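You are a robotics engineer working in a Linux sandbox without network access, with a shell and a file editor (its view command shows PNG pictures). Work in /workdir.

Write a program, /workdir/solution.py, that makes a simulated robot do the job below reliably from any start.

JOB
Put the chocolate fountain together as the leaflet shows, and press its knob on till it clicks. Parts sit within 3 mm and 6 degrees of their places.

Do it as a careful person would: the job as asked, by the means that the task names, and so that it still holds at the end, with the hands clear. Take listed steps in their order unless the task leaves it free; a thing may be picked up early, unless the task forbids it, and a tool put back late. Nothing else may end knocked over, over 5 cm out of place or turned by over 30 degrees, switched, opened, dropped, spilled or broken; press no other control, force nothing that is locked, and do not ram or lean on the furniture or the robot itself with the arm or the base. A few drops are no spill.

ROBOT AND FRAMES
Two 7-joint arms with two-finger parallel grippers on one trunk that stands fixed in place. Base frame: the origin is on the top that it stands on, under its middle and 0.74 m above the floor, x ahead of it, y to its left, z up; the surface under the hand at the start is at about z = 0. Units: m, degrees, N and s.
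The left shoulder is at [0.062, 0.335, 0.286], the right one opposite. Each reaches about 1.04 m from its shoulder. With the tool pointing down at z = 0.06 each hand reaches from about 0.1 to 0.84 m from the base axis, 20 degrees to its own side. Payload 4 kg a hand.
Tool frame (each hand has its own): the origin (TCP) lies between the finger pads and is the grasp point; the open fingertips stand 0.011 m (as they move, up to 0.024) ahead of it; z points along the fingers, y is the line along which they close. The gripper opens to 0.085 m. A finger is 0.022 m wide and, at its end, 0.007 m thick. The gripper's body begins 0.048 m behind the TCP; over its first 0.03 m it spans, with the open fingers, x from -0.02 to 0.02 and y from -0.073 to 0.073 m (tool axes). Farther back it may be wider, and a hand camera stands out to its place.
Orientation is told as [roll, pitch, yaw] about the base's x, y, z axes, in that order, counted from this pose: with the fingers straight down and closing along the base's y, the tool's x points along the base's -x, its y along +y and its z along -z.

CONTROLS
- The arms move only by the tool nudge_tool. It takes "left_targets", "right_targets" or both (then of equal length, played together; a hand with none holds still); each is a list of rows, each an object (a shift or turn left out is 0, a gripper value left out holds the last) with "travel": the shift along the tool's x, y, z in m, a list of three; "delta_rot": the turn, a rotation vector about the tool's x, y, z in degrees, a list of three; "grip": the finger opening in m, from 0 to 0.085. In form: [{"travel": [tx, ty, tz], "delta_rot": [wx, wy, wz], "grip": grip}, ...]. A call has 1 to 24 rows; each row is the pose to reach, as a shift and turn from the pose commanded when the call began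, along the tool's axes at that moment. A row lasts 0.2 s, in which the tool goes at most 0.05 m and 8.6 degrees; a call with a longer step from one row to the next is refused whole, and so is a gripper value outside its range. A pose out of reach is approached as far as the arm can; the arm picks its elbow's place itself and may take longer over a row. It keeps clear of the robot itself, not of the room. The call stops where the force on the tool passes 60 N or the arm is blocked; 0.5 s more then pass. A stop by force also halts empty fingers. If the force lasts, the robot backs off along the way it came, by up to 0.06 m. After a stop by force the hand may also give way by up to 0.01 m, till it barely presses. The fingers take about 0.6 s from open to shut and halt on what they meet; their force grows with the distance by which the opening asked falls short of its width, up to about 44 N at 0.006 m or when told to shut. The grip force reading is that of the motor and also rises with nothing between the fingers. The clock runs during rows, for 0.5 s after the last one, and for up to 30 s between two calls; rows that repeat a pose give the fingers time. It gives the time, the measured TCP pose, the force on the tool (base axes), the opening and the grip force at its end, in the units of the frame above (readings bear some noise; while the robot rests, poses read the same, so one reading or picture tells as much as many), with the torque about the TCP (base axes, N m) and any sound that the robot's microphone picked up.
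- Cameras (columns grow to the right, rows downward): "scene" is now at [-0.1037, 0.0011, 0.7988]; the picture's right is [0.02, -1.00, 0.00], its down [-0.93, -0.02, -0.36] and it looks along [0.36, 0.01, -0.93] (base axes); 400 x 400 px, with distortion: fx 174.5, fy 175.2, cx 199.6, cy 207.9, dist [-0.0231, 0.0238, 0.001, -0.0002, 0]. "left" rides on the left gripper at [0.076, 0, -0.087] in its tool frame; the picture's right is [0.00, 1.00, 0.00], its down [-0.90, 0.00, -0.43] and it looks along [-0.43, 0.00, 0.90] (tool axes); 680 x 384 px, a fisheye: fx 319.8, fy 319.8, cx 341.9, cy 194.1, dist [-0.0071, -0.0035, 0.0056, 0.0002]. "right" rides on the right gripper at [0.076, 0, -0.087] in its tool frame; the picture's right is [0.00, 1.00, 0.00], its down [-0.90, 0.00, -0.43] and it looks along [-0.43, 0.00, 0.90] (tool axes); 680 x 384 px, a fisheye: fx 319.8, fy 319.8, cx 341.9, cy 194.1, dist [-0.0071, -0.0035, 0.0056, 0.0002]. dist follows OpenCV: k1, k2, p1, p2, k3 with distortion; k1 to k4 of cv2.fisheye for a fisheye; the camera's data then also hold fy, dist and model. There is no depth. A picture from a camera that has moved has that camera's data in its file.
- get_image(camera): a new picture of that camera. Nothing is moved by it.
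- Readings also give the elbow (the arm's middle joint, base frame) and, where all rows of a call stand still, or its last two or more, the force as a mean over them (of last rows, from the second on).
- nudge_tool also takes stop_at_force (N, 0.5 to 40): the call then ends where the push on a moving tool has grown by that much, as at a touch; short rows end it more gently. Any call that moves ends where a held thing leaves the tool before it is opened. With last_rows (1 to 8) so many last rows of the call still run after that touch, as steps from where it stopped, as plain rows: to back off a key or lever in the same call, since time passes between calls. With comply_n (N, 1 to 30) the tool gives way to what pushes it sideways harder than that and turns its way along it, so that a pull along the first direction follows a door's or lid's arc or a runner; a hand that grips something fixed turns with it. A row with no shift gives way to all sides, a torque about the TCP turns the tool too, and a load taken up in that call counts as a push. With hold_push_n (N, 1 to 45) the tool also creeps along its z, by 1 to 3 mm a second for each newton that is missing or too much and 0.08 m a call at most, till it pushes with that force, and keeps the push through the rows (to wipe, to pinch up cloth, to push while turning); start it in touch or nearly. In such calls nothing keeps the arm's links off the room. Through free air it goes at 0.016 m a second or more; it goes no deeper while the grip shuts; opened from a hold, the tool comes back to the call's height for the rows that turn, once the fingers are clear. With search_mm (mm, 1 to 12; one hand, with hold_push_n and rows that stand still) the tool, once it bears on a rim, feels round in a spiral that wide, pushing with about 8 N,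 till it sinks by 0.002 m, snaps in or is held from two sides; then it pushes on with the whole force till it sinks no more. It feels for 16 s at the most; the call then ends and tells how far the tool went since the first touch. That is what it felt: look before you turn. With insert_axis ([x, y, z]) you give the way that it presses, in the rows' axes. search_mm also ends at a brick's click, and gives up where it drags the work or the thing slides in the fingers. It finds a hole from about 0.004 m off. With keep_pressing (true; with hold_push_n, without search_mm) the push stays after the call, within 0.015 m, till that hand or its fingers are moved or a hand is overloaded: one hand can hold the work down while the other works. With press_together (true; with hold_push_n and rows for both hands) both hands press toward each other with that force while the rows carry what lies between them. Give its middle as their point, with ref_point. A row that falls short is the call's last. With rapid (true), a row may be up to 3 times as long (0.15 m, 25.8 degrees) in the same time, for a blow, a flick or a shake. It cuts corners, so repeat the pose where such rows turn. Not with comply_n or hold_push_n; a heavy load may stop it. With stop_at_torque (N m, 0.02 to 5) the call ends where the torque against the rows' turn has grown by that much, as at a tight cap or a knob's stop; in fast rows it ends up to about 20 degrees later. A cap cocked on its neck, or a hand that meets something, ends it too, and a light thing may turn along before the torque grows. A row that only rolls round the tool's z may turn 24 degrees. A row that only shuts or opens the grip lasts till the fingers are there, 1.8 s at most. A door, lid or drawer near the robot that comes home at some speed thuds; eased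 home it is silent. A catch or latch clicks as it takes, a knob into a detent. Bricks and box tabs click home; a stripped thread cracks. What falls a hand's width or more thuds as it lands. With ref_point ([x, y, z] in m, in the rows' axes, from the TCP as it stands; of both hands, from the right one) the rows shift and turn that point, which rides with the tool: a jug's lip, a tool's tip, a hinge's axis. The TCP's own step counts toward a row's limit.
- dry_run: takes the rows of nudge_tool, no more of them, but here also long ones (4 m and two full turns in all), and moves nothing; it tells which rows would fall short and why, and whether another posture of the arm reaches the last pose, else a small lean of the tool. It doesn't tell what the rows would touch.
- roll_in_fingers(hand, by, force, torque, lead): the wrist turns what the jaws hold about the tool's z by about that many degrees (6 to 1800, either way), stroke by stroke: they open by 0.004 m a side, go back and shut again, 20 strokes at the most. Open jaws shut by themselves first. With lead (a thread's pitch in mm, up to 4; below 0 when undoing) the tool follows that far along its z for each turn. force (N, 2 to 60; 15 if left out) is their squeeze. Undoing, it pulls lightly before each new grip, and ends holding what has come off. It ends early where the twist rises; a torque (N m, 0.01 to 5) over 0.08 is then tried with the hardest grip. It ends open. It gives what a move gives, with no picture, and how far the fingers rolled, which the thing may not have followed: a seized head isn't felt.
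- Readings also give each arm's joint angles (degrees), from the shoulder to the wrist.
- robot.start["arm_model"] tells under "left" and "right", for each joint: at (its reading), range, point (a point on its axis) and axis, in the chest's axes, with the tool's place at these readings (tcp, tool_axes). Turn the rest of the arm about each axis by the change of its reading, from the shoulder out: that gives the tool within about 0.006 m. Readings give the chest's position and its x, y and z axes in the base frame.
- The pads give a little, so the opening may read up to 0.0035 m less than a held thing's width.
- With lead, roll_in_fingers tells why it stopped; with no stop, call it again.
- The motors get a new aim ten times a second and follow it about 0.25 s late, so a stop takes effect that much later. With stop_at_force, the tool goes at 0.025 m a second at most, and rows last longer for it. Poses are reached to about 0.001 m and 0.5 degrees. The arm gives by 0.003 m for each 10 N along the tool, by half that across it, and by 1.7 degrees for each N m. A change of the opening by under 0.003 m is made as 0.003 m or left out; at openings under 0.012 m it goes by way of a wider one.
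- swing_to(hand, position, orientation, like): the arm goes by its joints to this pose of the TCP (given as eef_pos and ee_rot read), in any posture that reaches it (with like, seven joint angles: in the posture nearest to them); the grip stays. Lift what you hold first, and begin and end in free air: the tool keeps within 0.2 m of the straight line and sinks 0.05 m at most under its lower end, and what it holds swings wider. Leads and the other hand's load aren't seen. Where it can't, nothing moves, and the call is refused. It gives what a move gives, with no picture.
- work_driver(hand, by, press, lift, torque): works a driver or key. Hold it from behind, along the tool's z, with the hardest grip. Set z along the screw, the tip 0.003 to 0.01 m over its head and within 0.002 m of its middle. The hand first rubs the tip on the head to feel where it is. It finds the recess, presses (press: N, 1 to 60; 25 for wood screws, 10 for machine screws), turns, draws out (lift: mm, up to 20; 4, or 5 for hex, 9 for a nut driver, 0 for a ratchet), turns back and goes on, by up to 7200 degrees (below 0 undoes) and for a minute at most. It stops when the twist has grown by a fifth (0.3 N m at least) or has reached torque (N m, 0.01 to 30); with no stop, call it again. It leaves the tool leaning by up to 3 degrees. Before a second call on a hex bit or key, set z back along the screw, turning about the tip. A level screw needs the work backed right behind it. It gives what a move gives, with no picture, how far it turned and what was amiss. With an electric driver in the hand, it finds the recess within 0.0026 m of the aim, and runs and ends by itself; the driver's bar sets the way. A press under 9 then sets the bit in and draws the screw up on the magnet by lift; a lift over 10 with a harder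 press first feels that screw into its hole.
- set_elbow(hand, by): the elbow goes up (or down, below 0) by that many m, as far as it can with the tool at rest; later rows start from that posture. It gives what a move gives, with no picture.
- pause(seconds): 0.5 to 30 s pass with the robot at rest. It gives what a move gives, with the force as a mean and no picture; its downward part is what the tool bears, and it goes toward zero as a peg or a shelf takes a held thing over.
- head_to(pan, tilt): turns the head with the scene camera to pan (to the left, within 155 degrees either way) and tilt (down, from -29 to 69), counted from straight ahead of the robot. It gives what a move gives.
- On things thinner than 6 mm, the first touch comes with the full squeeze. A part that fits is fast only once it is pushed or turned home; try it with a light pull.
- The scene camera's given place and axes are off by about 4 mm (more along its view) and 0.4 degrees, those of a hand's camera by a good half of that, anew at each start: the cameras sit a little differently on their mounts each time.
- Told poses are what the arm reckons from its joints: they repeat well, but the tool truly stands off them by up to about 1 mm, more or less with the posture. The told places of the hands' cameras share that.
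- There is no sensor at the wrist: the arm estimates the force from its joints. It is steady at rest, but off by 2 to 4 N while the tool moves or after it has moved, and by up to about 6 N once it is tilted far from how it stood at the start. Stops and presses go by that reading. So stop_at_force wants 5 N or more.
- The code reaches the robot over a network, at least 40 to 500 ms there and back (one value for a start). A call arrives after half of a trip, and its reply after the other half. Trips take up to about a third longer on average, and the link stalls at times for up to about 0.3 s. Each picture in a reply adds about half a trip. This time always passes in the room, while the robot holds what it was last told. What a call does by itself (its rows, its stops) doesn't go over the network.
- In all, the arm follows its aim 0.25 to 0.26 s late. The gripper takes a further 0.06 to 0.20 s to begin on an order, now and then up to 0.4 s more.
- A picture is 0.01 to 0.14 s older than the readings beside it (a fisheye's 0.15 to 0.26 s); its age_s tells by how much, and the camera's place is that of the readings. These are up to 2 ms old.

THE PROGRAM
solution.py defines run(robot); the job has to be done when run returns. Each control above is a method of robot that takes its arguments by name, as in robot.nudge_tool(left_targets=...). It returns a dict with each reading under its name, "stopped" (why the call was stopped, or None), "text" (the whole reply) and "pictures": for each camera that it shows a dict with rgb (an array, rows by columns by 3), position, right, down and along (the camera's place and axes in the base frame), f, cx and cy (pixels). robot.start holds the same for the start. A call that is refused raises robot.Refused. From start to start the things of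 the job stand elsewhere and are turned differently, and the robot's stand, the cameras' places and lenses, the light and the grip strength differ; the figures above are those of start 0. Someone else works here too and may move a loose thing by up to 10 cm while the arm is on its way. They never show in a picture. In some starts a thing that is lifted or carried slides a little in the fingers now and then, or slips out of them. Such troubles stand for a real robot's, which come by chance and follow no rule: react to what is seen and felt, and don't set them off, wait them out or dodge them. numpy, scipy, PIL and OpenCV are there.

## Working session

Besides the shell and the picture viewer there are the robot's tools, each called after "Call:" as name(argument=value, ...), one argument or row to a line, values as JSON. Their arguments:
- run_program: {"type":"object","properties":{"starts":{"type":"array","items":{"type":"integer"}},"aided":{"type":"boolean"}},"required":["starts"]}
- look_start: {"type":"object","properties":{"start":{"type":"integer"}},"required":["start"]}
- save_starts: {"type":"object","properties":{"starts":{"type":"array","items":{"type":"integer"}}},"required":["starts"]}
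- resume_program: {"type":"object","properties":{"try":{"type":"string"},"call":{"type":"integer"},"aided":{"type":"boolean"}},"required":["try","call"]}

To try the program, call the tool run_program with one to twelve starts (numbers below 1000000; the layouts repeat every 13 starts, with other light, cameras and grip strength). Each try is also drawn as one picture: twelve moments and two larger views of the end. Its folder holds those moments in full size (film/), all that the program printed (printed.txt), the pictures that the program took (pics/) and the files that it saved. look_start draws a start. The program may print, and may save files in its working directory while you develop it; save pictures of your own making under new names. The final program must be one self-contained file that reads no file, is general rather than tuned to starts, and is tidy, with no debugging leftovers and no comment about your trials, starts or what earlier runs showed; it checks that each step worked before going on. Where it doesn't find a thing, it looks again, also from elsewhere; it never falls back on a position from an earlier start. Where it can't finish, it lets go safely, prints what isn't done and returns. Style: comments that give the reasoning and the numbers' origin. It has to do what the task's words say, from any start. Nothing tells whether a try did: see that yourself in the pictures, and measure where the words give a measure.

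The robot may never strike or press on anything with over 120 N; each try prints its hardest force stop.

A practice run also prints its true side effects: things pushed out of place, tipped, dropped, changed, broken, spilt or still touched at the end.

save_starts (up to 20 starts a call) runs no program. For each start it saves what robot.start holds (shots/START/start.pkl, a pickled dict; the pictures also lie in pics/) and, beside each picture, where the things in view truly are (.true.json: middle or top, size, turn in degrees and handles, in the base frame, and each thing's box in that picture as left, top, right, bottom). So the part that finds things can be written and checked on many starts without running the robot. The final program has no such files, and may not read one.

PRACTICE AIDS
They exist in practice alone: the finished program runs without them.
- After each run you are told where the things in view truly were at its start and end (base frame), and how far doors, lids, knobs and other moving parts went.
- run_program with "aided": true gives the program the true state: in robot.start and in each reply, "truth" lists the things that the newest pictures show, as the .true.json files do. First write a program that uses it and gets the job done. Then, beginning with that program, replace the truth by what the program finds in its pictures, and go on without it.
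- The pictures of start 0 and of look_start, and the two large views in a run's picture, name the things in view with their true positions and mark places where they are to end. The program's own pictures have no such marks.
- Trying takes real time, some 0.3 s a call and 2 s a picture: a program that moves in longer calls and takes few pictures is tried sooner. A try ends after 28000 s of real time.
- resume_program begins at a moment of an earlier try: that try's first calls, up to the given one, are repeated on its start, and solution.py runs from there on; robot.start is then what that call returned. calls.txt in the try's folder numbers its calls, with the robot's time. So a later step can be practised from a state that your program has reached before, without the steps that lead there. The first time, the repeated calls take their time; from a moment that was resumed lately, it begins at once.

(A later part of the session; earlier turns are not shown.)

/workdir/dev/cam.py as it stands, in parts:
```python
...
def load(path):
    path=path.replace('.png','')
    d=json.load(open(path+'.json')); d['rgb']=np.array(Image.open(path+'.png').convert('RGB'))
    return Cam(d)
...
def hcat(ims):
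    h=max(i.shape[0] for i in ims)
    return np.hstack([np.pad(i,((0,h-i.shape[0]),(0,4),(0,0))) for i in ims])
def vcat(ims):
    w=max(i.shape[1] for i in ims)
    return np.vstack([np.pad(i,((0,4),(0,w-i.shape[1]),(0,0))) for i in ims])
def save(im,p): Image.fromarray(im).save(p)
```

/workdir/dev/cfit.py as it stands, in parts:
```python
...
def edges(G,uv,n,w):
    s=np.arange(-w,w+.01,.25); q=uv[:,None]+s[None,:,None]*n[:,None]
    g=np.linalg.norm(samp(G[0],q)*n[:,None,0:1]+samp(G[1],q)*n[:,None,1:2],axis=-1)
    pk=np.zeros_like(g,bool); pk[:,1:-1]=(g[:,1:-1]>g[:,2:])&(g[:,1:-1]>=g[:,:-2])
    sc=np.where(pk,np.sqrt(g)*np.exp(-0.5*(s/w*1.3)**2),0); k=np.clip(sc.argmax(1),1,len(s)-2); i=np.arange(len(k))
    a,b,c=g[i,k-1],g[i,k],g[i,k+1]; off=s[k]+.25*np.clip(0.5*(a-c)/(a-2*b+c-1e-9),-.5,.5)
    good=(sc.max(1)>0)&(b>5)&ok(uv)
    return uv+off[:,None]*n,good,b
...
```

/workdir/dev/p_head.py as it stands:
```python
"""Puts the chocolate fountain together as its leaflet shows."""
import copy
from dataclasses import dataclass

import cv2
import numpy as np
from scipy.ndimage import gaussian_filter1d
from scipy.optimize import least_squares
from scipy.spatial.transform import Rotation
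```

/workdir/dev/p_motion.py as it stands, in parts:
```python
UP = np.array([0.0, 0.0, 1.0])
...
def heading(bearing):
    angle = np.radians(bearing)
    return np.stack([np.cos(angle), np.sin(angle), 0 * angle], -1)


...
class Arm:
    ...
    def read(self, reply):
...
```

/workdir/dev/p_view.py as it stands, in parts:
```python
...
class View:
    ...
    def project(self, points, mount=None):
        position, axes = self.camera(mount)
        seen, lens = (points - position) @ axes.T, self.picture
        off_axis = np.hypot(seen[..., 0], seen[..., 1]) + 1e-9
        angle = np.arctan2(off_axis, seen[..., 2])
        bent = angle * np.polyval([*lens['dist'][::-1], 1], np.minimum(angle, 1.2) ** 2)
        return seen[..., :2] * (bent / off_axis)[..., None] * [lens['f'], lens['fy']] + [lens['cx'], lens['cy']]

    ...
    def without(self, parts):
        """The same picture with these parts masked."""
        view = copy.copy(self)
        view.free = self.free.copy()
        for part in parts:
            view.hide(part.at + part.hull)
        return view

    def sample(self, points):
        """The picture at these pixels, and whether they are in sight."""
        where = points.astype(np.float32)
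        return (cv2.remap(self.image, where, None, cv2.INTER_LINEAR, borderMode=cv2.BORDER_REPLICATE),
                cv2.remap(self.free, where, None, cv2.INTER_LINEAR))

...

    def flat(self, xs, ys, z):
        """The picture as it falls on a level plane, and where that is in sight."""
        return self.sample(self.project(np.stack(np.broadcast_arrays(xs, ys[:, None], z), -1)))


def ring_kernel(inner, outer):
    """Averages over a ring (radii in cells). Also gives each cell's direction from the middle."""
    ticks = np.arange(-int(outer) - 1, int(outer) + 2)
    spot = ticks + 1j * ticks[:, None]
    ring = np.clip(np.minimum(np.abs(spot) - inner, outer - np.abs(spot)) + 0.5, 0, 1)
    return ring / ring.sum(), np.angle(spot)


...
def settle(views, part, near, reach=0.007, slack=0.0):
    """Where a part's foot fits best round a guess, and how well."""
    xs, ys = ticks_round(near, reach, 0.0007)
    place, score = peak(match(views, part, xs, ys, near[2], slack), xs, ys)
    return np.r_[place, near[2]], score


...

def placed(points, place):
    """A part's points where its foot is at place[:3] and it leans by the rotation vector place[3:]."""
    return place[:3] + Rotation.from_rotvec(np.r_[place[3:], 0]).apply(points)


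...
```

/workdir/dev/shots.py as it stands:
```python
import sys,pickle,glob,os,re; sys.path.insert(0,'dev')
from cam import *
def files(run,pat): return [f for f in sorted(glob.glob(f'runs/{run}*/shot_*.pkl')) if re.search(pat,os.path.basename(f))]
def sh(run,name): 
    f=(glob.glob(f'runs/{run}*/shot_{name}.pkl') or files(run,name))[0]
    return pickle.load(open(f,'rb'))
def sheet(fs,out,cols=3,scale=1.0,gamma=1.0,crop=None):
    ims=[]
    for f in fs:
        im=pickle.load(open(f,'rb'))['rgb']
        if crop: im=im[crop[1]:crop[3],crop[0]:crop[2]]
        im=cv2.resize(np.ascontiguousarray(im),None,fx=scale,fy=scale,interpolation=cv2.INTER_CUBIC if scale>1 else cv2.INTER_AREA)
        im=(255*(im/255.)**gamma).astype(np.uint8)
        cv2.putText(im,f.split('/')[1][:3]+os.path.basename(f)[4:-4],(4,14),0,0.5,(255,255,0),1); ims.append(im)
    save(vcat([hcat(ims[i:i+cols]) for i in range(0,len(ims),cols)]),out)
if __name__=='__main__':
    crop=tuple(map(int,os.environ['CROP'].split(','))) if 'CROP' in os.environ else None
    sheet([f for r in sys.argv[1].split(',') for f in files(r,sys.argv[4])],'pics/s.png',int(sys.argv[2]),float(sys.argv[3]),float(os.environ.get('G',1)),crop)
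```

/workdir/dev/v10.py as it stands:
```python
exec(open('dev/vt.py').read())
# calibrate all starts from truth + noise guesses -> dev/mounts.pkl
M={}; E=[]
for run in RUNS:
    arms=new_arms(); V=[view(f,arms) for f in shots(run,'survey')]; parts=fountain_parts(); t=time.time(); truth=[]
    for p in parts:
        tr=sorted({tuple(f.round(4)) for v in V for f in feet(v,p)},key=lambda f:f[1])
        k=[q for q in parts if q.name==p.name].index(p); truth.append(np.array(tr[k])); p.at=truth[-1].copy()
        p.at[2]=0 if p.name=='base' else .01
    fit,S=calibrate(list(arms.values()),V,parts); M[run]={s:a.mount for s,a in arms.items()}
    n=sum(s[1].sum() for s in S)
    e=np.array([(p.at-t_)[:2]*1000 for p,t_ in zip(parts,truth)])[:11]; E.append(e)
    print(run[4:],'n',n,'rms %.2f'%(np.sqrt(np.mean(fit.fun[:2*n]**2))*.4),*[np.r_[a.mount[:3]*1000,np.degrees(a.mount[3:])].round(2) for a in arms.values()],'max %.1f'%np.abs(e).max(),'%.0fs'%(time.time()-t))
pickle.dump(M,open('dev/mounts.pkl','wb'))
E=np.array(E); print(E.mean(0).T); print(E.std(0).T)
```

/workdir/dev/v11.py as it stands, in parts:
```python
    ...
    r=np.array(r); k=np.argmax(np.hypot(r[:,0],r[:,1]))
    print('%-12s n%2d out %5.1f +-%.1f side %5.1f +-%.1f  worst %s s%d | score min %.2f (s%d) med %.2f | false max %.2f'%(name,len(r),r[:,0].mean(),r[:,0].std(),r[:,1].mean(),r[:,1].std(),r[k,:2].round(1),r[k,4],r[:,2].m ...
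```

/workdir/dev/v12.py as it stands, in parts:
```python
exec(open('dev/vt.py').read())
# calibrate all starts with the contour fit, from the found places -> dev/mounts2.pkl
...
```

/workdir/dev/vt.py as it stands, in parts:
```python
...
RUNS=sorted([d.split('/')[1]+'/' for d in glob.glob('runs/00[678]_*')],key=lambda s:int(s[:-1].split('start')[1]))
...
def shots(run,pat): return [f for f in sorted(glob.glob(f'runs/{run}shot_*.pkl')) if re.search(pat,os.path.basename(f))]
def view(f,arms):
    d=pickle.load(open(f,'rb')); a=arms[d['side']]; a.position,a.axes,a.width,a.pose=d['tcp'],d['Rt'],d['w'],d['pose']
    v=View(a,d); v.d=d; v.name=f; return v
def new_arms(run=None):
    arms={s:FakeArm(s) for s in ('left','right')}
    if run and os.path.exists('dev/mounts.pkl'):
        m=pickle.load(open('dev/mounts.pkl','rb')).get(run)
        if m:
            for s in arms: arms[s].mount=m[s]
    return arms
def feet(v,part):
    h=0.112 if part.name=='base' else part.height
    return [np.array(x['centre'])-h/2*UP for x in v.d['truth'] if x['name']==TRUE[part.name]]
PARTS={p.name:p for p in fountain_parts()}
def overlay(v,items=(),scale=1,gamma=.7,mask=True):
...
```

```bash
cd /workdir; sed -i "s#os.path.exists('dev/mounts.pkl')#True#; s#open('dev/mounts.pkl','rb')#open('dev/mounts%s.pkl'%os.environ.get('M',''),'rb')#" dev/vt.py; cat > dev/v13.py <<'E'
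exec(open('dev/vt.py').read())
# gate: target and held part, absolute and relative errors
R={}
TG={'seal':'base','basin':'base','auger':'basin','column':'basin','knob':'crown'}
RAP=int(os.environ.get('RAP',0))
for run in RUNS:
    if 'start1/' in run: continue
    arms=new_arms(run)
    for name in PARTS:
        p=PARTS[name]
        for f in shots(run,'_%s_gate'%(name.replace(' ',''))):
            v=view(f,arms); ft=feet(v,p); q=PARTS[TG.get(name,'column')]; fq=feet(v,q)
            if not ft or not fq: continue
            ft=min(ft,key=lambda a:np.linalg.norm(a-v.d['tcp'])); fq=fq[0]
            p.at=ft; w=v.without([p])
            a,s=settle([v],p,ft); b,s2=settle([w],q,fq,.012)
            if RAP:
                a=fit([v],[p],[np.r_[a,0,0]],[.003,.003,0,0,0])[0][0,:3]; b=fit([w],[q],[np.r_[b,0,0]],[.003,.003,0,0,0])[0][0,:3]
            out=heading(v.d['pose'][3])[:2]; B=np.array([out,[-out[1],out[0]]])
            ea=B@(a-ft)[:2]*1000; eb=B@(b-fq)[:2]*1000
            R.setdefault(name,[]).append((*eb,*(eb-ea),s2,int(run.split('start')[1][:-1])))
for name,r in R.items():
    r=np.array(r); k=np.argmax(np.hypot(r[:,2],r[:,3]))
    print('%-12s n%2d target'%(name,len(r)),r[:,:2].mean(0).round(1),'+-',r[:,:2].std(0).round(1),'rel',r[:,2:4].mean(0).round(1),'+-',r[:,2:4].std(0).round(1),'worst',r[k,2:4].round(1),'s%d'%r[k,5],'| score min %.2f (s%d) med %.2f'%(r[:,4].min(),r[r[:,4].argmin(),5],np.median(r[:,4])))
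E
(python3 dev/v13.py > /tmp/a.txt &  M=2 python3 dev/v13.py > /tmp/b.txt; wait); cat /tmp/a.txt; echo; cat /tmp/b.txt; (RAP=1 python3 dev/v13.py > /tmp/a.txt & RAP=1 M=2 python3 dev/v13.py > /tmp/b.txt; wait); echo; cat /tmp/a.txt; echo; cat /tmp/b.txt;
```

```text
basin        n16 target [-1.4 -0.2] +- [3.8 1.2] rel [-1.  -0.1] +- [4.3 0.9] worst [-13.7  -2.6] s13 | score min 0.14 (s13) med 0.18
large tier   n16 target [ 0.6 -0. ] +- [1.9 0.7] rel [0.9 0.3] +- [2.  0.8] worst [5.5 1. ] s15 | score min 0.22 (s14) med 0.33
middle tier  n16 target [0.7 0. ] +- [1.5 0.6] rel [0.8 0.3] +- [1.3 0.5] worst [3.2 1.1] s8 | score min 0.35 (s8) med 0.40
small tier   n16 target [0.6 0.1] +- [1.2 0.6] rel [0.9 0.1] +- [1.  0.7] worst [ 2.9 -0.4] s0 | score min 0.35 (s8) med 0.38
crown        n16 target [ 0.2 -0.1] +- [1.1 0.7] rel [0.4 0.2] +- [0.7 0.8] worst [ 1.7 -0.4] s8 | score min 0.29 (s5) med 0.34
seal         n16 target [-0.2 -0.5] +- [0.8 0.7] rel [-0.6 -0.1] +- [0.4 0.7] worst [-1.3 -1. ] s15 | score min 0.25 (s16) med 0.32
spacer       n48 target [ 0.5 -0.2] +- [1.  0.7] rel [0.6 0.1] +- [0.8 0.7] worst [ 2.3 -1.6] s8 | score min 0.29 (s8) med 0.36
column       n16 target [-0.2  0.8] +- [1.1 1. ] rel [-0.5  1.3] +- [1.7 0.9] worst [3.3 2.2] s5 | score min 0.32 (s6) med 0.35
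auger        n16 target [-0.2 -0.2] +- [0.8 0.7] rel [-4.8  3.5] +- [3.  0.9] worst [-7.8  3.2] s6 | score min 0.33 (s14) med 0.38
knob         n16 target [ 0.4 -0.5] +- [1.  0.8] rel [ 0.5 -0.1] +- [0.5 0.7] worst [-0.3 -1.6] s0 | score min 0.38 (s14) med 0.41

basin        n16 target [-1.3 -0.1] +- [3.8 1.1] rel [-0.9  0.3] +- [4.1 0.8] worst [-13.8  -1.8] s13 | score min 0.14 (s5) med 0.19
large tier   n16 target [ 0.5 -0. ] +- [2.1 0.6] rel [0.9 0.4] +- [2.  0.7] worst [5.6 1.1] s15 | score min 0.21 (s14) med 0.33
middle tier  n16 target [0.5 0. ] +- [1.5 0.6] rel [0.9 0.4] +- [1.5 0.6] worst [4.5 1.7] s8 | score min 0.35 (s8) med 0.40
small tier   n16 target [0.4 0.1] +- [1.3 0.6] rel [1.  0.2] +- [1.3 0.6] worst [ 4. -0.] s8 | score min 0.35 (s13) med 0.37
crown        n16 target [-0.  -0.1] +- [1.  0.6] rel [0.5 0.3] +- [1.  0.8] worst [3.3 0.6] s8 | score min 0.29 (s5) med 0.34
seal         n16 target [-0.7 -0.7] +- [0.9 1.1] rel [-0.8 -0.3] +- [0.5 1.1] worst [-2.5 -3.2] s8 | score min 0.19 (s8) med 0.31
spacer       n48 target [ 0.3 -0.2] +- [0.9 0.6] rel [0.7 0.2] +- [1.  0.7] worst [ 4.4 -1.1] s8 | score min 0.30 (s14) med 0.36
column       n16 target [-0.2  1. ] +- [1.2 1.2] rel [-0.5  1.8] +- [2.2 1. ] worst [5.9 3.9] s5 | score min 0.31 (s6) med 0.35
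auger        n16 target [-0.1 -0.1] +- [0.8 0.8] rel [-4.8  3.6] +- [3. 1.] worst [-7.7  3.3] s6 | score min 0.33 (s14) med 0.38
knob         n16 target [ 0.1 -0.4] +- [0.8 0.8] rel [0.5 0. ] +- [0.7 0.7] worst [2.6 0.2] s8 | score min 0.35 (s8) med 0.40

basin        n16 target [-1.3 -0.2] +- [3.7 1.3] rel [-0.9 -0.1] +- [4.2 1.1] worst [-13.6  -3.1] s13 | score min 0.14 (s13) med 0.18
large tier   n16 target [ 0.4 -0.1] +- [1.9 0.7] rel [0.5 0.2] +- [2.  0.8] worst [5.2 1. ] s15 | score min 0.22 (s14) med 0.33
middle tier  n16 target [ 0.5 -0. ] +- [1.5 0.6] rel [0.5 0.2] +- [1.3 0.5] worst [2.9 0.9] s8 | score min 0.35 (s8) med 0.40
small tier   n16 target [0.5 0. ] +- [1.3 0.7] rel [0.7 0.1] +- [1.1 0.7] worst [ 2.7 -0.5] s0 | score min 0.35 (s8) med 0.38
crown        n16 target [ 0.  -0.3] +- [1.1 0.7] rel [0.1 0. ] +- [0.7 0.8] worst [ 1.2 -1.3] s11 | score min 0.29 (s5) med 0.34
seal         n16 target [-0.3 -0.6] +- [0.8 0.7] rel [-0.5 -0.2] +- [0.5 0.6] worst [-1.3 -0.9] s15 | score min 0.25 (s16) med 0.32
spacer       n48 target [ 0.5 -0.2] +- [1.  0.7] rel [0.6 0.1] +- [0.8 0.7] worst [ 2.1 -1.9] s8 | score min 0.29 (s8) med 0.36
column       n16 target [-0.1  0.6] +- [1.1 1. ] rel [-0.4  1. ] +- [1.7 1. ] worst [3.6 1.9] s5 | score min 0.32 (s6) med 0.35
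auger        n16 target [-0.2 -0.3] +- [0.8 0.7] rel [-4.7  3.2] +- [2.9 0.9] worst [-7.5  3.1] s6 | score min 0.33 (s14) med 0.38
knob         n16 target [ 0.4 -0.5] +- [1.  0.8] rel [ 0.4 -0.1] +- [0.4 0.8] worst [ 1.  -1.4] s3 | score min 0.38 (s14) med 0.41

basin        n16 target [-1.2 -0.2] +- [3.7 1.2] rel [-0.8  0.3] +- [4.1 0.9] worst [-14.   -2.5] s13 | score min 0.14 (s5) med 0.19
large tier   n16 target [ 0.3 -0.1] +- [2.1 0.6] rel [0.6 0.3] +- [2.1 0.7] worst [5.4 0.9] s15 | score min 0.21 (s14) med 0.33
middle tier  n16 target [0.3 0. ] +- [1.6 0.6] rel [0.6 0.3] +- [1.6 0.5] worst [4.4 1.5] s8 | score min 0.35 (s8) med 0.40
small tier   n16 target [0.3 0. ] +- [1.4 0.6] rel [0.8 0.1] +- [1.3 0.6] worst [ 4.1 -0.4] s8 | score min 0.35 (s13) med 0.37
crown        n16 target [-0.2 -0.3] +- [1.  0.6] rel [0.2 0. ] +- [0.8 0.9] worst [2.3 0.2] s8 | score min 0.29 (s5) med 0.34
seal         n16 target [-0.8 -0.8] +- [0.9 1.1] rel [-0.8 -0.4] +- [0.6 1. ] worst [-2.7 -3.4] s8 | score min 0.19 (s8) med 0.31
spacer       n48 target [ 0.3 -0.2] +- [0.9 0.6] rel [0.7 0.2] +- [1.  0.7] worst [ 4.6 -1.1] s8 | score min 0.30 (s14) med 0.36
column       n16 target [-0.1  0.8] +- [1.2 1.2] rel [-0.4  1.5] +- [2.3 1.1] worst [6.3 3.5] s5 | score min 0.31 (s6) med 0.35
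auger        n16 target [-0.1 -0.2] +- [0.8 0.7] rel [-4.6  3.5] +- [2.8 1. ] worst [-7.4  3.2] s6 | score min 0.33 (s14) med 0.38
knob         n16 target [ 0.1 -0.4] +- [0.8 0.8] rel [0.5 0. ] +- [0.6 0.7] worst [ 2.5 -0.1] s8 | score min 0.35 (s8) med 0.40
```

```bash
cd /workdir; cat > dev/v14.py <<'E'
exec(open('dev/vt.py').read())
ims=[]
for spec in sys.argv[1:]:
    k,pat,names=spec.split(':'); run=RUNS[int(k)]; arms=new_arms(run); v=view(shots(run,pat)[0],arms)
    ims.append(overlay(v,[(PARTS[n].edges,f) for n in names.split(',') for f in feet(v,PARTS[n])]))
save(vcat([hcat(ims[i:i+2]) for i in range(0,len(ims),2)]),'pics/s.png')
E
python3 dev/v14.py 13:basin_gate:base,basin 13:seal_gate:base,seal "15:largetier_gate:column,large tier" "8:middletier_gate:column,middle tier" 5:column_gate:column,basin 5:spacer_gate:column,spacer
```

```text
(no output)
```

View /workdir/pics/s.png

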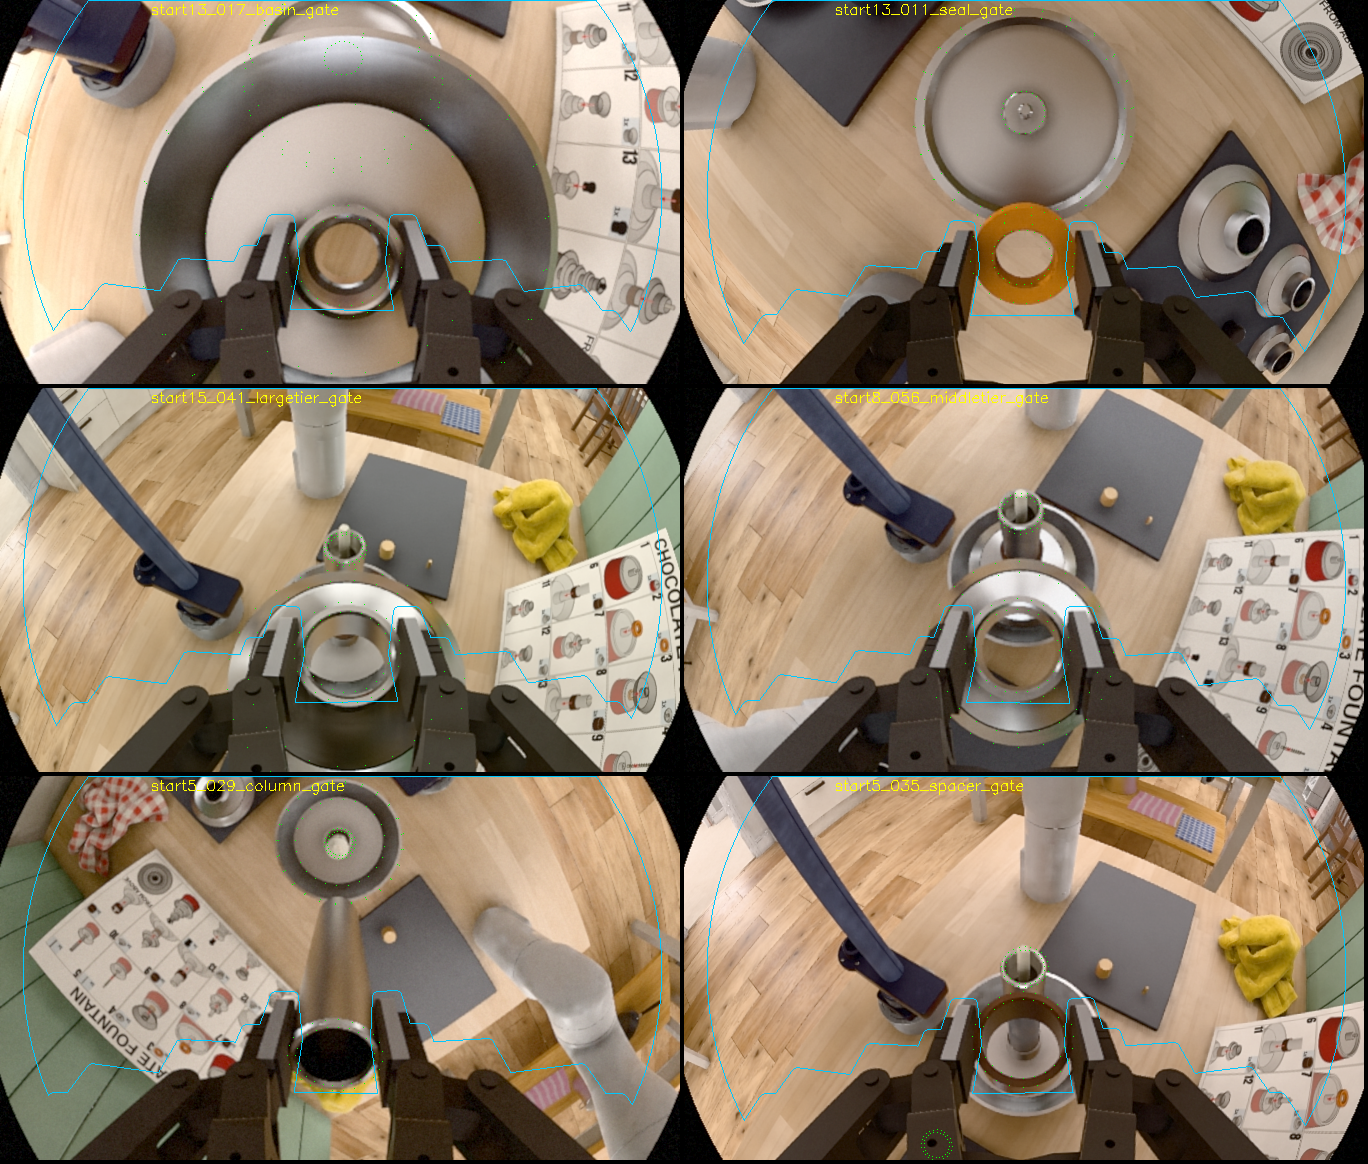

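```bash
cd /workdir; cat > dev/v15.py <<'E'
exec(open('dev/vt.py').read())
q=PARTS['column']
for run in RUNS:
    if 'start1/' in run: continue
    arms=new_arms(run); base=None; out=[]
    for f in shots(run,'_(spacer|largetier|middletier|smalltier|crown)_gate'):
        v=view(f,arms); T={x['name']:x for x in v.d['truth']}
        c=T['fountain column']; b=T.get('fountain basin') or T.get('chocolate fountain base')
        fq=feet(v,q)[0]; a,s=settle([v],q,fq,.012)
        o=heading(v.d['pose'][3])[:2]; B=np.array([o,[-o[1],o[0]]]); e=B@(a-fq)[:2]*1000
        d=B@(np.array(c['centre'])-b['centre'])[:2]*1000 if b else [np.nan]*2
        out.append('%4.1f %4.1f(%2.0f %2.0f t%s)'%(*e,*d,c.get('tilt')))
    print(run[9:11],' '.join(out))
print(c)
E
python3 dev/v15.py
```

```text
0/  1.5 -1.4( 1 -0 t0)  2.2 -0.9(-0 -1 t0)  1.4 -1.1(-0 -1 t0)  1.7 -0.6(-0 -1 t0)  0.7 -0.8(-0 -1 t0)  2.0 -0.5(-0 -1 t0)  0.9 -0.5(-0 -1 t0)
2/  1.3 -0.1( 1 -1 t0)  2.6  1.1( 1 -0 t0)  1.6 -0.5( 0  0 t0)  0.6  0.1( 0  0 t0)  1.8 -0.6( 0  0 t0)  1.7  1.1( 0  0 t0)  1.0  0.2( 0  0 t0)
3/  1.2  0.6( 0  0 t0)  0.6 -0.0( 0  0 t0)  0.6 -0.1( 0  0 t0) -0.1 -0.0( 0  0 t0)  0.3  0.7( 0  0 t0) -0.7  0.3( 0  0 t0)  0.2  0.5( 0  0 t0)
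4/ -1.0  0.6( 0  0 t0) -1.0 -0.3( 1 -0 t0) -1.4 -0.0( 1 -0 t0) -1.6 -0.3( 1 -0 t0) -0.9 -0.4( 1 -0 t0) -1.4 -0.2( 1 -0 t0) -1.6 -0.3( 1 -0 t0)
5/  0.5  1.5(-1 -1 t0)  2.1 -0.4(-1  1 t0)  1.0  0.4( 0  0 t0)  0.8  0.3( 0  0 t0)  1.4  0.0( 0  0 t0)  0.8  0.3( 0  0 t0) -0.5  0.9( 0  0 t0)
6/  0.2 -0.0(-1  1 t0) -0.3  0.5( 0  0 t0)  0.3  0.8(-1 -0 t0) -0.4 -0.5(-1  0 t0)  0.3  0.6(-1 -0 t0) -0.4 -0.6(-1  0 t0) -0.1  0.7(-1 -0 t0)
7/  0.2 -0.2( 0  0 t0)  0.7  0.9( 0 -1 t0)  1.2  1.0( 0 -1 t0)  0.4  0.6( 1 -1 t0)  1.1  0.3(-1 -1 t0)  0.5  1.5( 1 -1 t0)  1.4  0.6( 0 -1 t0)
8/  1.0 -1.0( 1 -0 t0)  4.5 -1.7( 1  1 t0)  3.2 -1.7( 1  1 t0)  4.3  0.6( 0  0 t0)  1.4 -0.5( 0  0 t0)  3.3 -0.8( 0  0 t0)  2.1 -0.7( 0  0 t0)
9/  1.7  0.2( 1 -0 t0)  2.1 -0.3( 0  0 t0)  1.3 -0.7( 0  0 t0)  3.8 -0.3( 0  0 t0)  1.2 -1.1( 0  0 t0)  2.6 -0.2( 0  0 t0)  1.5 -1.4( 0  0 t0)
10 -0.5  0.1(-0  1 t0) -0.3  0.2( 1  1 t0) -0.1  1.0( 0  0 t0) -0.6  0.6( 0  0 t0) -0.9  0.1( 0  0 t0) -0.6  0.7( 0  0 t0) -0.6  0.5( 0  0 t0)
11  0.5 -0.1( 1 -0 t0)  0.3  0.2( 1 -0 t0)  1.0  0.1( 0  0 t0)  0.4 -0.6( 0  0 t0)  2.1  0.3( 0  0 t0)  0.4  0.5( 0  0 t0)  1.1 -1.0( 0  0 t0)
12  0.3 -1.3( 1 -1 t0) -0.0  0.5( 1 -1 t0)  0.4  0.4( 1 -1 t0)  1.8  0.9( 0  0 t0)  0.8  0.1( 0  0 t0)  1.1  0.2( 0  0 t0)  0.4  0.2( 0  0 t0)
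13 -0.7 -0.8( 1 -0 t0) -1.5  0.1( 0  0 t0) -1.5 -0.1( 0  0 t0) -0.9 -0.9( 0  0 t0) -0.1 -0.5( 0  0 t0) -0.6 -0.6( 0  0 t0) -0.9 -0.5( 0  0 t0)
14  0.9  0.2( 1 -0 t0)  0.9  0.2( 1 -0 t0)  0.5 -0.2( 1 -0 t0)  0.2  0.0( 1 -0 t0)  0.7 -0.2( 1 -0 t0) -0.0  0.2( 1 -0 t0)  0.6 -0.3( 1 -0 t0)
15 -0.8 -1.8( 1 -1 t0)  3.8  0.7( 1 -0 t0)  0.9 -1.4( 0  0 t0) -0.1 -0.4( 0  0 t0) -0.6 -1.3( 0  0 t0)  1.1 -0.5( 0  0 t0) -1.3 -1.5( 0  0 t0)
16 -0.5 -0.0(-1  1 t0)  1.1 -0.4(-1 -1 t0)  1.0  0.4(-1 -1 t0)  1.0  1.2(-0 -1 t0)  0.1  0.1(-1 -1 t0)  0.2 -0.5(-0 -1 t0) -0.6  0.6(-1 -1 t0)
{'name': 'fountain column', 'centre': [0.201, 0.028, 0.179], 'size': [0.032, 0.032, 0.17], 'yaw': -89.0, 'tilt': 0, 'foot_top_z': [0.094, 0.264]}
```

```bash
cd /workdir; cp dev/p_view.py dev/old_view_rapid.py; python3 - <<'E'
s=open('dev/p_view.py').read()
s=s[:s.index('\n\ndef placed')]
i=s.index("    def sample(self"); j=s.index("def ring_kernel")
s=s[:i]+'''    def flat(self, xs, ys, z):
        """The picture as it falls on a level plane, and where that is in sight."""
        where = self.project(np.stack(np.broadcast_arrays(xs, ys[:, None], z), -1)).astype(np.float32)
        return (cv2.remap(self.image, where, None, cv2.INTER_LINEAR, borderMode=cv2.BORDER_REPLICATE),
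                cv2.remap(self.free, where, None, cv2.INTER_LINEAR))


'''+s[j:]
s+='''

def calibrate(arms, views, parts):
    """Finds how the cameras sit on their mounts: so that all views agree on
    where the parts stand. Left alone, they differ by up to 5 mm."""
    parts = [part for part in parts if not part.tone]
    middles = np.array([part.edges[:, 1].mean() * UP for part in parts])
    likely = np.tile([0.002, 0.002, 0.004, *np.radians([0.22] * 3)], len(arms))

    def unpack(values):
        places = np.array([part.at for part in parts])
        places[:, :2] += 0.001 * values[len(likely):].reshape(-1, 2)
        return dict(zip(arms, (values[:len(likely)] * likely).reshape(-1, 6))), places

    def misses(values):
        mounts, places = unpack(values)
        pixels = [view.project((places + middles)[seen], mounts[view.arm]) - where for view, seen, where in sightings]
        return np.concatenate([np.concatenate(pixels).ravel() / 0.4, values[:len(likely)], values[len(likely):] / 10])

    for reach in (0.007, 0.004, 0.003):
        sightings = []
        for view in views:
            places, scores = map(np.array, zip(*(settle([view], part, part.at, reach) for part in parts)))
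            sightings.append((view, scores > 0.25, view.project(places + middles)[scores > 0.25]))
        guess = np.r_[np.concatenate([arm.mount for arm in arms]) / likely, np.zeros(2 * len(parts))]
        fit = least_squares(misses, guess, loss='soft_l1')
        mounts, places = unpack(fit.x)
        for arm in arms:
            arm.mount = mounts[arm]
        for part, place in zip(parts, places):
            part.at = place
    return fit, sightings
'''
open('dev/p_view.py','w').write(s)
s=open('dev/v10.py').read()
s=s.replace("    fit,S=calibrate","    V+=[view(f,arms) for pat in sys.argv[2:] for f in shots(run,pat)[:1]]\n    fit,S=calibrate").replace("'dev/mounts.pkl'","'dev/mounts%s.pkl'%sys.argv[1]")
open('dev/v10.py','w').write(s)
E
sed -i '/gaussian_filter1d/d' dev/p_head.py
(python3 dev/v10.py 3 spacer_look column_look > /tmp/a.txt & python3 dev/v10.py 4 largetier_look spacer_look largetier_lifted basin_look > /tmp/b.txt; wait); cat /tmp/a.txt /tmp/b.txt; (M=3 python3 dev/v13.py > /tmp/a.txt &  M=4 python3 dev/v13.py > /tmp/b.txt; wait); cat /tmp/a.txt; echo; cat /tmp/b.txt;
```

```text
start0/ n 52 rms 0.56 [-2.91 -0.22  0.43 -0.09 -0.1   0.3 ] [ 0.22 -1.16  2.25 -0.15  0.12  0.01] max 1.3 8s
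start1/ n 51 rms 0.22 [ 2.33 -0.59 -0.05 -0.14  0.02  0.12] [-0.29 -0.44  3.75  0.14  0.14 -0.25] max 1.1 9s
start2/ n 52 rms 0.33 [-1.27 -0.15  1.1  -0.05 -0.25 -0.04] [ 0.41  1.51  1.51 -0.23  0.16 -0.21] max 1.0 8s
start3/ n 51 rms 0.36 [ 0.13  0.13 -0.84  0.09 -0.32  0.1 ] [-1.8  -2.41 -0.33 -0.14 -0.04 -0.07] max 1.3 8s
start4/ n 51 rms 0.35 [-0.3   1.88 -2.26 -0.03 -0.17  0.32] [-1.35  0.1  -3.48 -0.03 -0.13 -0.01] max 0.7 8s
start5/ n 50 rms 0.36 [ 3.63  1.01  7.   -0.2  -0.04  0.41] [ 0.94 -2.65 -3.67 -0.23  0.26  0.29] max 2.4 8s
start6/ n 49 rms 0.32 [ 1.58  0.06 -4.94 -0.24 -0.05  0.4 ] [-1.01 -2.    4.91 -0.08  0.05  0.16] max 2.1 8s
start7/ n 52 rms 0.32 [ 1.9   3.29 -0.87 -0.2  -0.01  0.02] [-0.27 -0.23 -0.4   0.08  0.06  0.11] max 1.2 8s
start8/ n 51 rms 0.43 [ 1.29  0.66  1.94 -0.09  0.15  0.11] [ 3.63 -0.08  1.84 -0.48  0.25 -0.15] max 2.5 8s
start9/ n 51 rms 0.37 [ 1.9   2.57  6.09  0.11 -0.18  0.04] [ 0.68 -0.34 -2.58  0.06 -0.14 -0.05] max 1.4 8s
start10/ n 51 rms 0.21 [ 0.34 -0.69 -1.81  0.01  0.15 -0.17] [ 1.33 -3.99 -0.69 -0.32 -0.01  0.07] max 0.9 8s
start11/ n 52 rms 0.25 [ 0.86 -1.09  0.52 -0.   -0.1  -0.18] [ 2.89 -0.37  0.31 -0.28  0.06  0.01] max 1.1 8s
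start12/ n 50 rms 0.36 [-1.21  1.19 -4.67  0.01  0.03  0.1 ] [-1.91  0.59  5.72  0.01  0.04 -0.16] max 2.4 8s
start13/ n 51 rms 0.29 [-0.93  1.98  1.87 -0.23  0.1  -0.02] [ 0.34 -2.49 -4.09 -0.37  0.23 -0.06] max 1.4 8s
start14/ n 52 rms 0.29 [1.32 0.43 2.39 0.31 0.17 0.4 ] [-1.09  2.05 -0.51 -0.07 -0.06  0.02] max 0.8 8s
start15/ n 51 rms 0.43 [ 1.66 -0.94 -0.55 -0.23 -0.19 -0.14] [-2.59 -1.78  1.92 -0.19  0.14 -0.22] max 1.6 8s
start16/ n 53 rms 0.47 [ 0.67 -1.82  1.37  0.26  0.03 -0.29] [-2.65 -1.76  2.55 -0.18  0.31 -0.12] max 1.8 8s
[[-0.14  0.41  0.06 -0.15 -0.09  0.12 -0.02  0.2   0.08 -0.02 -0.  ]
 [-0.4   0.08 -0.   -0.03  0.19  0.29 -0.18  0.02 -0.07 -0.32  0.18]]
[[0.43 0.82 0.58 0.76 0.82 1.11 0.6  0.63 0.57 0.46 0.4 ]
 [0.52 0.77 0.49 0.66 0.74 0.67 0.57 0.54 0.47 0.43 0.6 ]]
start0/ n 57 rms 0.53 [-3.24 -0.24  0.27 -0.14 -0.07  0.34] [-0.24 -1.87  1.4  -0.24  0.17  0.05] max 1.8 10s
start1/ n 57 rms 0.31 [ 2.03 -0.35  0.12 -0.1   0.06  0.11] [-0.54 -0.29  3.67  0.16  0.18 -0.27] max 1.1 10s
start2/ n 58 rms 0.35 [-1.76 -0.14  1.36 -0.05 -0.2  -0.03] [ 0.66  1.2   1.53 -0.27  0.13 -0.15] max 0.8 9s
start3/ n 57 rms 0.40 [-0.45  0.03 -0.62  0.05 -0.26  0.12] [-1.62 -2.42 -0.54 -0.13 -0.06 -0.03] max 0.9 9s
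start4/ n 57 rms 0.41 [-0.66  2.07 -2.07  0.02 -0.12  0.3 ] [-1.28 -0.21 -3.34 -0.08 -0.13  0.05] max 0.8 9s
start5/ n 56 rms 0.42 [ 3.35  0.59  6.87 -0.31 -0.02  0.45] [ 0.86 -3.07 -4.28 -0.27  0.26  0.34] max 2.7 9s
start6/ n 55 rms 0.40 [ 1.26  0.21 -4.79 -0.22 -0.01  0.41] [-1.05 -1.89  4.76 -0.06  0.06  0.17] max 1.4 9s
start7/ n 58 rms 0.33 [ 1.3   3.93 -0.14 -0.08  0.06  0.03] [-0.23 -0.4  -0.71  0.06  0.05  0.14] max 1.2 9s
start8/ n 57 rms 0.49 [0.13 1.18 3.   0.   0.3  0.15] [ 4.    0.06  1.38 -0.41  0.19 -0.09] max 1.8 9s
start9/ n 57 rms 0.39 [ 1.77  2.25  5.91  0.05 -0.17  0.03] [ 1.09  0.12 -2.34  0.15 -0.2  -0.09] max 1.6 9s
start10/ n 58 rms 0.40 [ 0.43 -1.07 -2.09 -0.07  0.15 -0.17] [ 1.48 -4.22 -0.88 -0.35 -0.05  0.08] max 0.7 9s
start11/ n 58 rms 0.33 [ 0.46 -0.65  1.16  0.06 -0.05 -0.16] [ 2.64 -1.05 -0.52 -0.37  0.07  0.07] max 1.5 9s
start12/ n 56 rms 0.40 [-0.96  0.9  -5.11 -0.04 -0.01  0.1 ] [-2.1   0.68  5.81  0.02  0.07 -0.19] max 1.4 9s
start13/ n 56 rms 0.31 [-0.5   1.43  1.4  -0.34  0.05 -0.05] [ 0.35 -2.15 -3.85 -0.33  0.23 -0.08] max 1.7 9s
start14/ n 58 rms 0.31 [1.21 0.12 2.24 0.24 0.19 0.4 ] [-1.21  1.79 -0.79 -0.11 -0.05  0.04] max 0.9 9s
start15/ n 57 rms 0.45 [ 0.68 -0.79 -0.57 -0.22 -0.03 -0.1 ] [-2.41 -1.67  1.74 -0.16  0.1  -0.24] max 1.5 9s
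start16/ n 57 rms 0.50 [ 0.54 -1.49  1.71  0.33  0.06 -0.24] [-2.66 -2.02  2.59 -0.23  0.31 -0.1 ] max 0.9 9s
[[-0.1   0.41  0.05 -0.2  -0.2  -0.1   0.08  0.17 -0.01 -0.04  0.14]
 [-0.25  0.34  0.01 -0.04  0.17  0.03 -0.09  0.06  0.   -0.13  0.3 ]]
[[0.42 0.73 0.57 0.77 0.82 0.81 0.55 0.68 0.63 0.52 0.44]
 [0.61 0.67 0.57 0.66 0.74 0.75 0.55 0.62 0.53 0.51 0.56]]
basin        n16 target [-1.1 -0.3] +- [3.9 1.2] rel [-1.   0.1] +- [4.2 0.9] worst [-13.4  -2.5] s13 | score min 0.14 (s13) med 0.19
large tier   n16 target [ 0.6 -0.1] +- [2.  0.8] rel [0.6 0.2] +- [1.9 0.8] worst [4.7 0.6] s15 | score min 0.21 (s14) med 0.34
middle tier  n16 target [0.7 0. ] +- [1.5 0.6] rel [0.6 0.3] +- [1.1 0.5] worst [2.6 1.1] s12 | score min 0.35 (s8) med 0.40
small tier   n16 target [0.6 0. ] +- [1.2 0.7] rel [0.7 0.1] +- [0.9 0.7] worst [ 2.3 -0.4] s0 | score min 0.35 (s11) med 0.37
crown        n16 target [ 0.3 -0.1] +- [1.  0.8] rel [0.2 0.1] +- [0.6 0.8] worst [-0.  -1.6] s15 | score min 0.28 (s5) med 0.34
seal         n16 target [-0.3 -0.6] +- [0.7 0.8] rel [-0.9 -0.3] +- [0.6 0.8] worst [-2.1 -1.1] s15 | score min 0.28 (s2) med 0.31
spacer       n48 target [ 0.6 -0.2] +- [0.9 0.8] rel [0.4 0.1] +- [0.8 0.7] worst [ 2.  -1.2] s8 | score min 0.29 (s8) med 0.36
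column       n16 target [-0.1  1. ] +- [1.1 1. ] rel [-0.6  1.9] +- [1.7 1. ] worst [3.3 2.6] s5 | score min 0.32 (s6) med 0.35
auger        n16 target [-0.1 -0.2] +- [0.8 0.7] rel [-4.9  3.5] +- [2.9 0.9] worst [-7.8  3.2] s6 | score min 0.33 (s14) med 0.38
knob         n16 target [ 0.4 -0.4] +- [0.9 1. ] rel [ 0.3 -0. ] +- [0.5 0.8] worst [-0.8 -1.7] s0 | score min 0.38 (s9) med 0.40

basin        n16 target [-1.2 -0.1] +- [3.7 1.3] rel [-1.2  0.1] +- [4.2 1. ] worst [-13.6  -2.7] s13 | score min 0.14 (s13) med 0.19
large tier   n16 target [ 0.7 -0.1] +- [2.1 0.8] rel [0.7 0.2] +- [1.9 0.8] worst [4.8 0.7] s15 | score min 0.21 (s14) med 0.33
middle tier  n16 target [ 0.8 -0. ] +- [1.5 0.7] rel [0.6 0.2] +- [1.2 0.5] worst [2.6 1.1] s12 | score min 0.35 (s8) med 0.40
small tier   n16 target [0.8 0. ] +- [1.3 0.7] rel [0.8 0.1] +- [0.9 0.7] worst [ 2.5 -0.5] s0 | score min 0.36 (s13) med 0.38
crown        n16 target [ 0.4 -0.1] +- [1.  0.8] rel [0.2 0.2] +- [0.7 0.7] worst [ 0.1 -1.5] s15 | score min 0.29 (s5) med 0.34
seal         n16 target [-0.1 -0.5] +- [0.7 0.9] rel [-0.8 -0.3] +- [0.5 0.7] worst [-1.9 -1. ] s15 | score min 0.28 (s2) med 0.32
spacer       n48 target [ 0.7 -0.2] +- [1.  0.9] rel [0.5 0.1] +- [0.8 0.7] worst [ 2.2 -1.3] s8 | score min 0.30 (s8) med 0.36
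column       n16 target [-0.3  0.9] +- [1. 1.] rel [-0.6  1.4] +- [1.6 0.9] worst [2.4 2.7] s0 | score min 0.32 (s6) med 0.34
auger        n16 target [-0.2 -0.1] +- [0.8 0.7] rel [-4.6  3.5] +- [3.1 0.9] worst [-7.1  3.4] s3 | score min 0.33 (s11) med 0.38
knob         n16 target [ 0.6 -0.4] +- [0.9 0.9] rel [0.4 0. ] +- [0.5 0.6] worst [ 1.3 -0.5] s8 | score min 0.38 (s9) med 0.41
```

```bash
cd /workdir; head -20 runs/007_start0/calls.txt | cut -c1-200; python3 - <<'E'
import glob,re,pickle,numpy as np
for d in sorted(glob.glob('runs/00[678]_*'),key=lambda s:int(s.split('start')[1])):
    f=sorted(glob.glob(d+'/shot_*'))[:8]; P=[pickle.load(open(x,'rb')) for x in f]
    L=[l for l in open(d+'/calls.txt')]
    print(d[5:],[round(p.get('age_s',0),2) for p in P[:4]], [np.round((p['tcp']-p['pose'][:3])*1000,1).tolist() for p in P[1:4]], [l.strip()[:40] for l in L[4:7]])
print(P[0].keys())
E
```

```text
1 1.5 s nudge_tool
2 2.8 s nudge_tool
3 4.7 s swing_to
4 5.4 s nudge_tool
5 5.5 s get_image
6 8.0 s nudge_tool
7 8.1 s get_image
8 10.5 s nudge_tool
9 10.5 s get_image
10 12.9 s nudge_tool
11 12.9 s get_image
12 17.0 s swing_to
13 21.7 s swing_to
14 22.4 s nudge_tool
15 22.5 s get_image
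16 25.0 s nudge_tool
17 25.1 s get_image
18 27.5 s nudge_tool
19 27.5 s get_image
20 30.1 s nudge_tool
007_start0 [0.23, 0.23, 0.23, 0.24] [[-0.1, -0.2, -0.4], [0.7, 0.0, -0.4], [-0.3, -0.2, -0.6]] ['5 5.5 s get_image', '6 8.0 s nudge_tool', '7 8.1 s get_image']
006_start1 [0.21, 0.21, 0.23, 0.23] [[0.0, 0.0, -0.3], [0.2, 0.1, 0.0], [-0.1, 0.0, 0.1]] ['5 7.5 s get_image', '6 10.4 s nudge_tool', '7 10.7 s get_image']
007_start2 [0.2, 0.21, 0.22, 0.21] [[-0.2, 0.2, -0.1], [0.4, 0.3, 0.0], [-0.1, -0.4, -0.1]] ['5 7.6 s get_image', '6 10.3 s nudge_tool', '7 10.4 s get_image']
007_start3 [0.19, 0.2, 0.19, 0.2] [[0.3, 0.4, -0.6], [0.1, 0.4, -0.3], [-0.1, -0.1, 0.0]] ['5 7.0 s get_image', '6 9.7 s nudge_tool', '7 9.9 s get_image']
008_start4 [0.25, 0.25, 0.26, 0.23] [[0.1, -0.3, 0.1], [0.2, -0.1, 0.3], [0.3, -0.4, 0.0]] ['5 7.6 s get_image', '6 10.7 s nudge_tool', '7 11.1 s get_image']
008_start5 [0.22, 0.24, 0.21, 0.22] [[0.1, 0.0, -0.4], [0.0, 0.1, 0.2], [-0.2, -0.1, -0.6]] ['5 6.8 s get_image', '6 9.4 s nudge_tool', '7 9.5 s get_image']
008_start6 [0.22, 0.21, 0.21, 0.2] [[-0.3, -0.6, 0.7], [0.3, -0.1, -0.1], [-0.3, -0.5, -0.3]] ['5 7.0 s get_image', '6 9.8 s nudge_tool', '7 10.1 s get_image']
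008_start7 [0.21, 0.22, 0.24, 0.23] [[0.5, 0.4, 0.2], [0.0, -0.1, -0.2], [0.6, -0.2, 0.1]] ['5 6.5 s get_image', '6 9.4 s nudge_tool', '7 9.6 s get_image']
007_start8 [0.18, 0.18, 0.19, 0.2] [[0.7, 0.2, -0.2], [0.4, -0.3, -0.5], [0.4, -0.6, -0.3]] ['5 6.7 s get_image', '6 9.3 s nudge_tool', '7 9.4 s get_image']
008_start9 [0.18, 0.18, 0.17, 0.17] [[0.1, 0.3, -0.6], [-0.1, 0.2, 0.3], [0.2, -0.5, -0.3]] ['5 6.6 s get_image', '6 9.2 s nudge_tool', '7 9.3 s get_image']
008_start10 [0.22, 0.24, 0.22, 0.24] [[-0.1, 0.2, -0.6], [-0.3, 0.5, -0.2], [0.0, -0.3, -0.1]] ['5 7.4 s get_image', '6 10.2 s nudge_tool', '7 10.4 s get_image']
008_start11 [0.19, 0.17, 0.19, 0.18] [[0.4, 0.5, 0.2], [0.6, -0.2, 0.1], [0.1, -0.2, -0.3]] ['5 8.4 s get_image', '6 11.1 s nudge_tool', '7 11.2 s get_image']
008_start12 [0.2, 0.21, 0.21, 0.19] [[0.5, -0.2, -0.5], [0.0, -0.3, 0.3], [0.3, 0.1, -0.2]] ['5 7.6 s get_image', '6 10.3 s nudge_tool', '7 10.4 s get_image']
008_start13 [0.16, 0.19, 0.18, 0.18] [[0.2, -0.2, -0.4], [0.0, -0.5, 0.2], [0.2, -0.4, -0.1]] ['5 7.4 s get_image', '6 10.2 s nudge_tool', '7 10.4 s get_image']
008_start14 [0.21, 0.21, 0.2, 0.21] [[0.1, 0.3, -0.4], [0.0, 0.1, -0.4], [-0.3, 0.0, -0.6]] ['5 7.1 s get_image', '6 10.2 s nudge_tool', '7 10.6 s get_image']
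008_start15 [0.18, 0.2, 0.18, 0.19] [[0.8, 0.0, 0.2], [0.6, -0.1, 0.0], [-0.3, -0.2, -0.2]] ['5 5.6 s get_image', '6 8.2 s nudge_tool', '7 8.3 s get_image']
008_start16 [0.17, 0.16, 0.17, 0.18] [[-0.1, 0.3, -0.3], [0.2, -0.4, -0.2], [-0.5, -0.2, -0.2]] ['5 6.9 s get_image', '6 9.6 s nudge_tool', '7 9.7 s get_image']
dict_keys(['position', 'right', 'down', 'along', 'f', 'cx', 'cy', 'fy', 'dist', 'model', 'age_s', 'rgb', 'tcp', 'Rt', 'w', 'side', 'truth', 'pose'])
```

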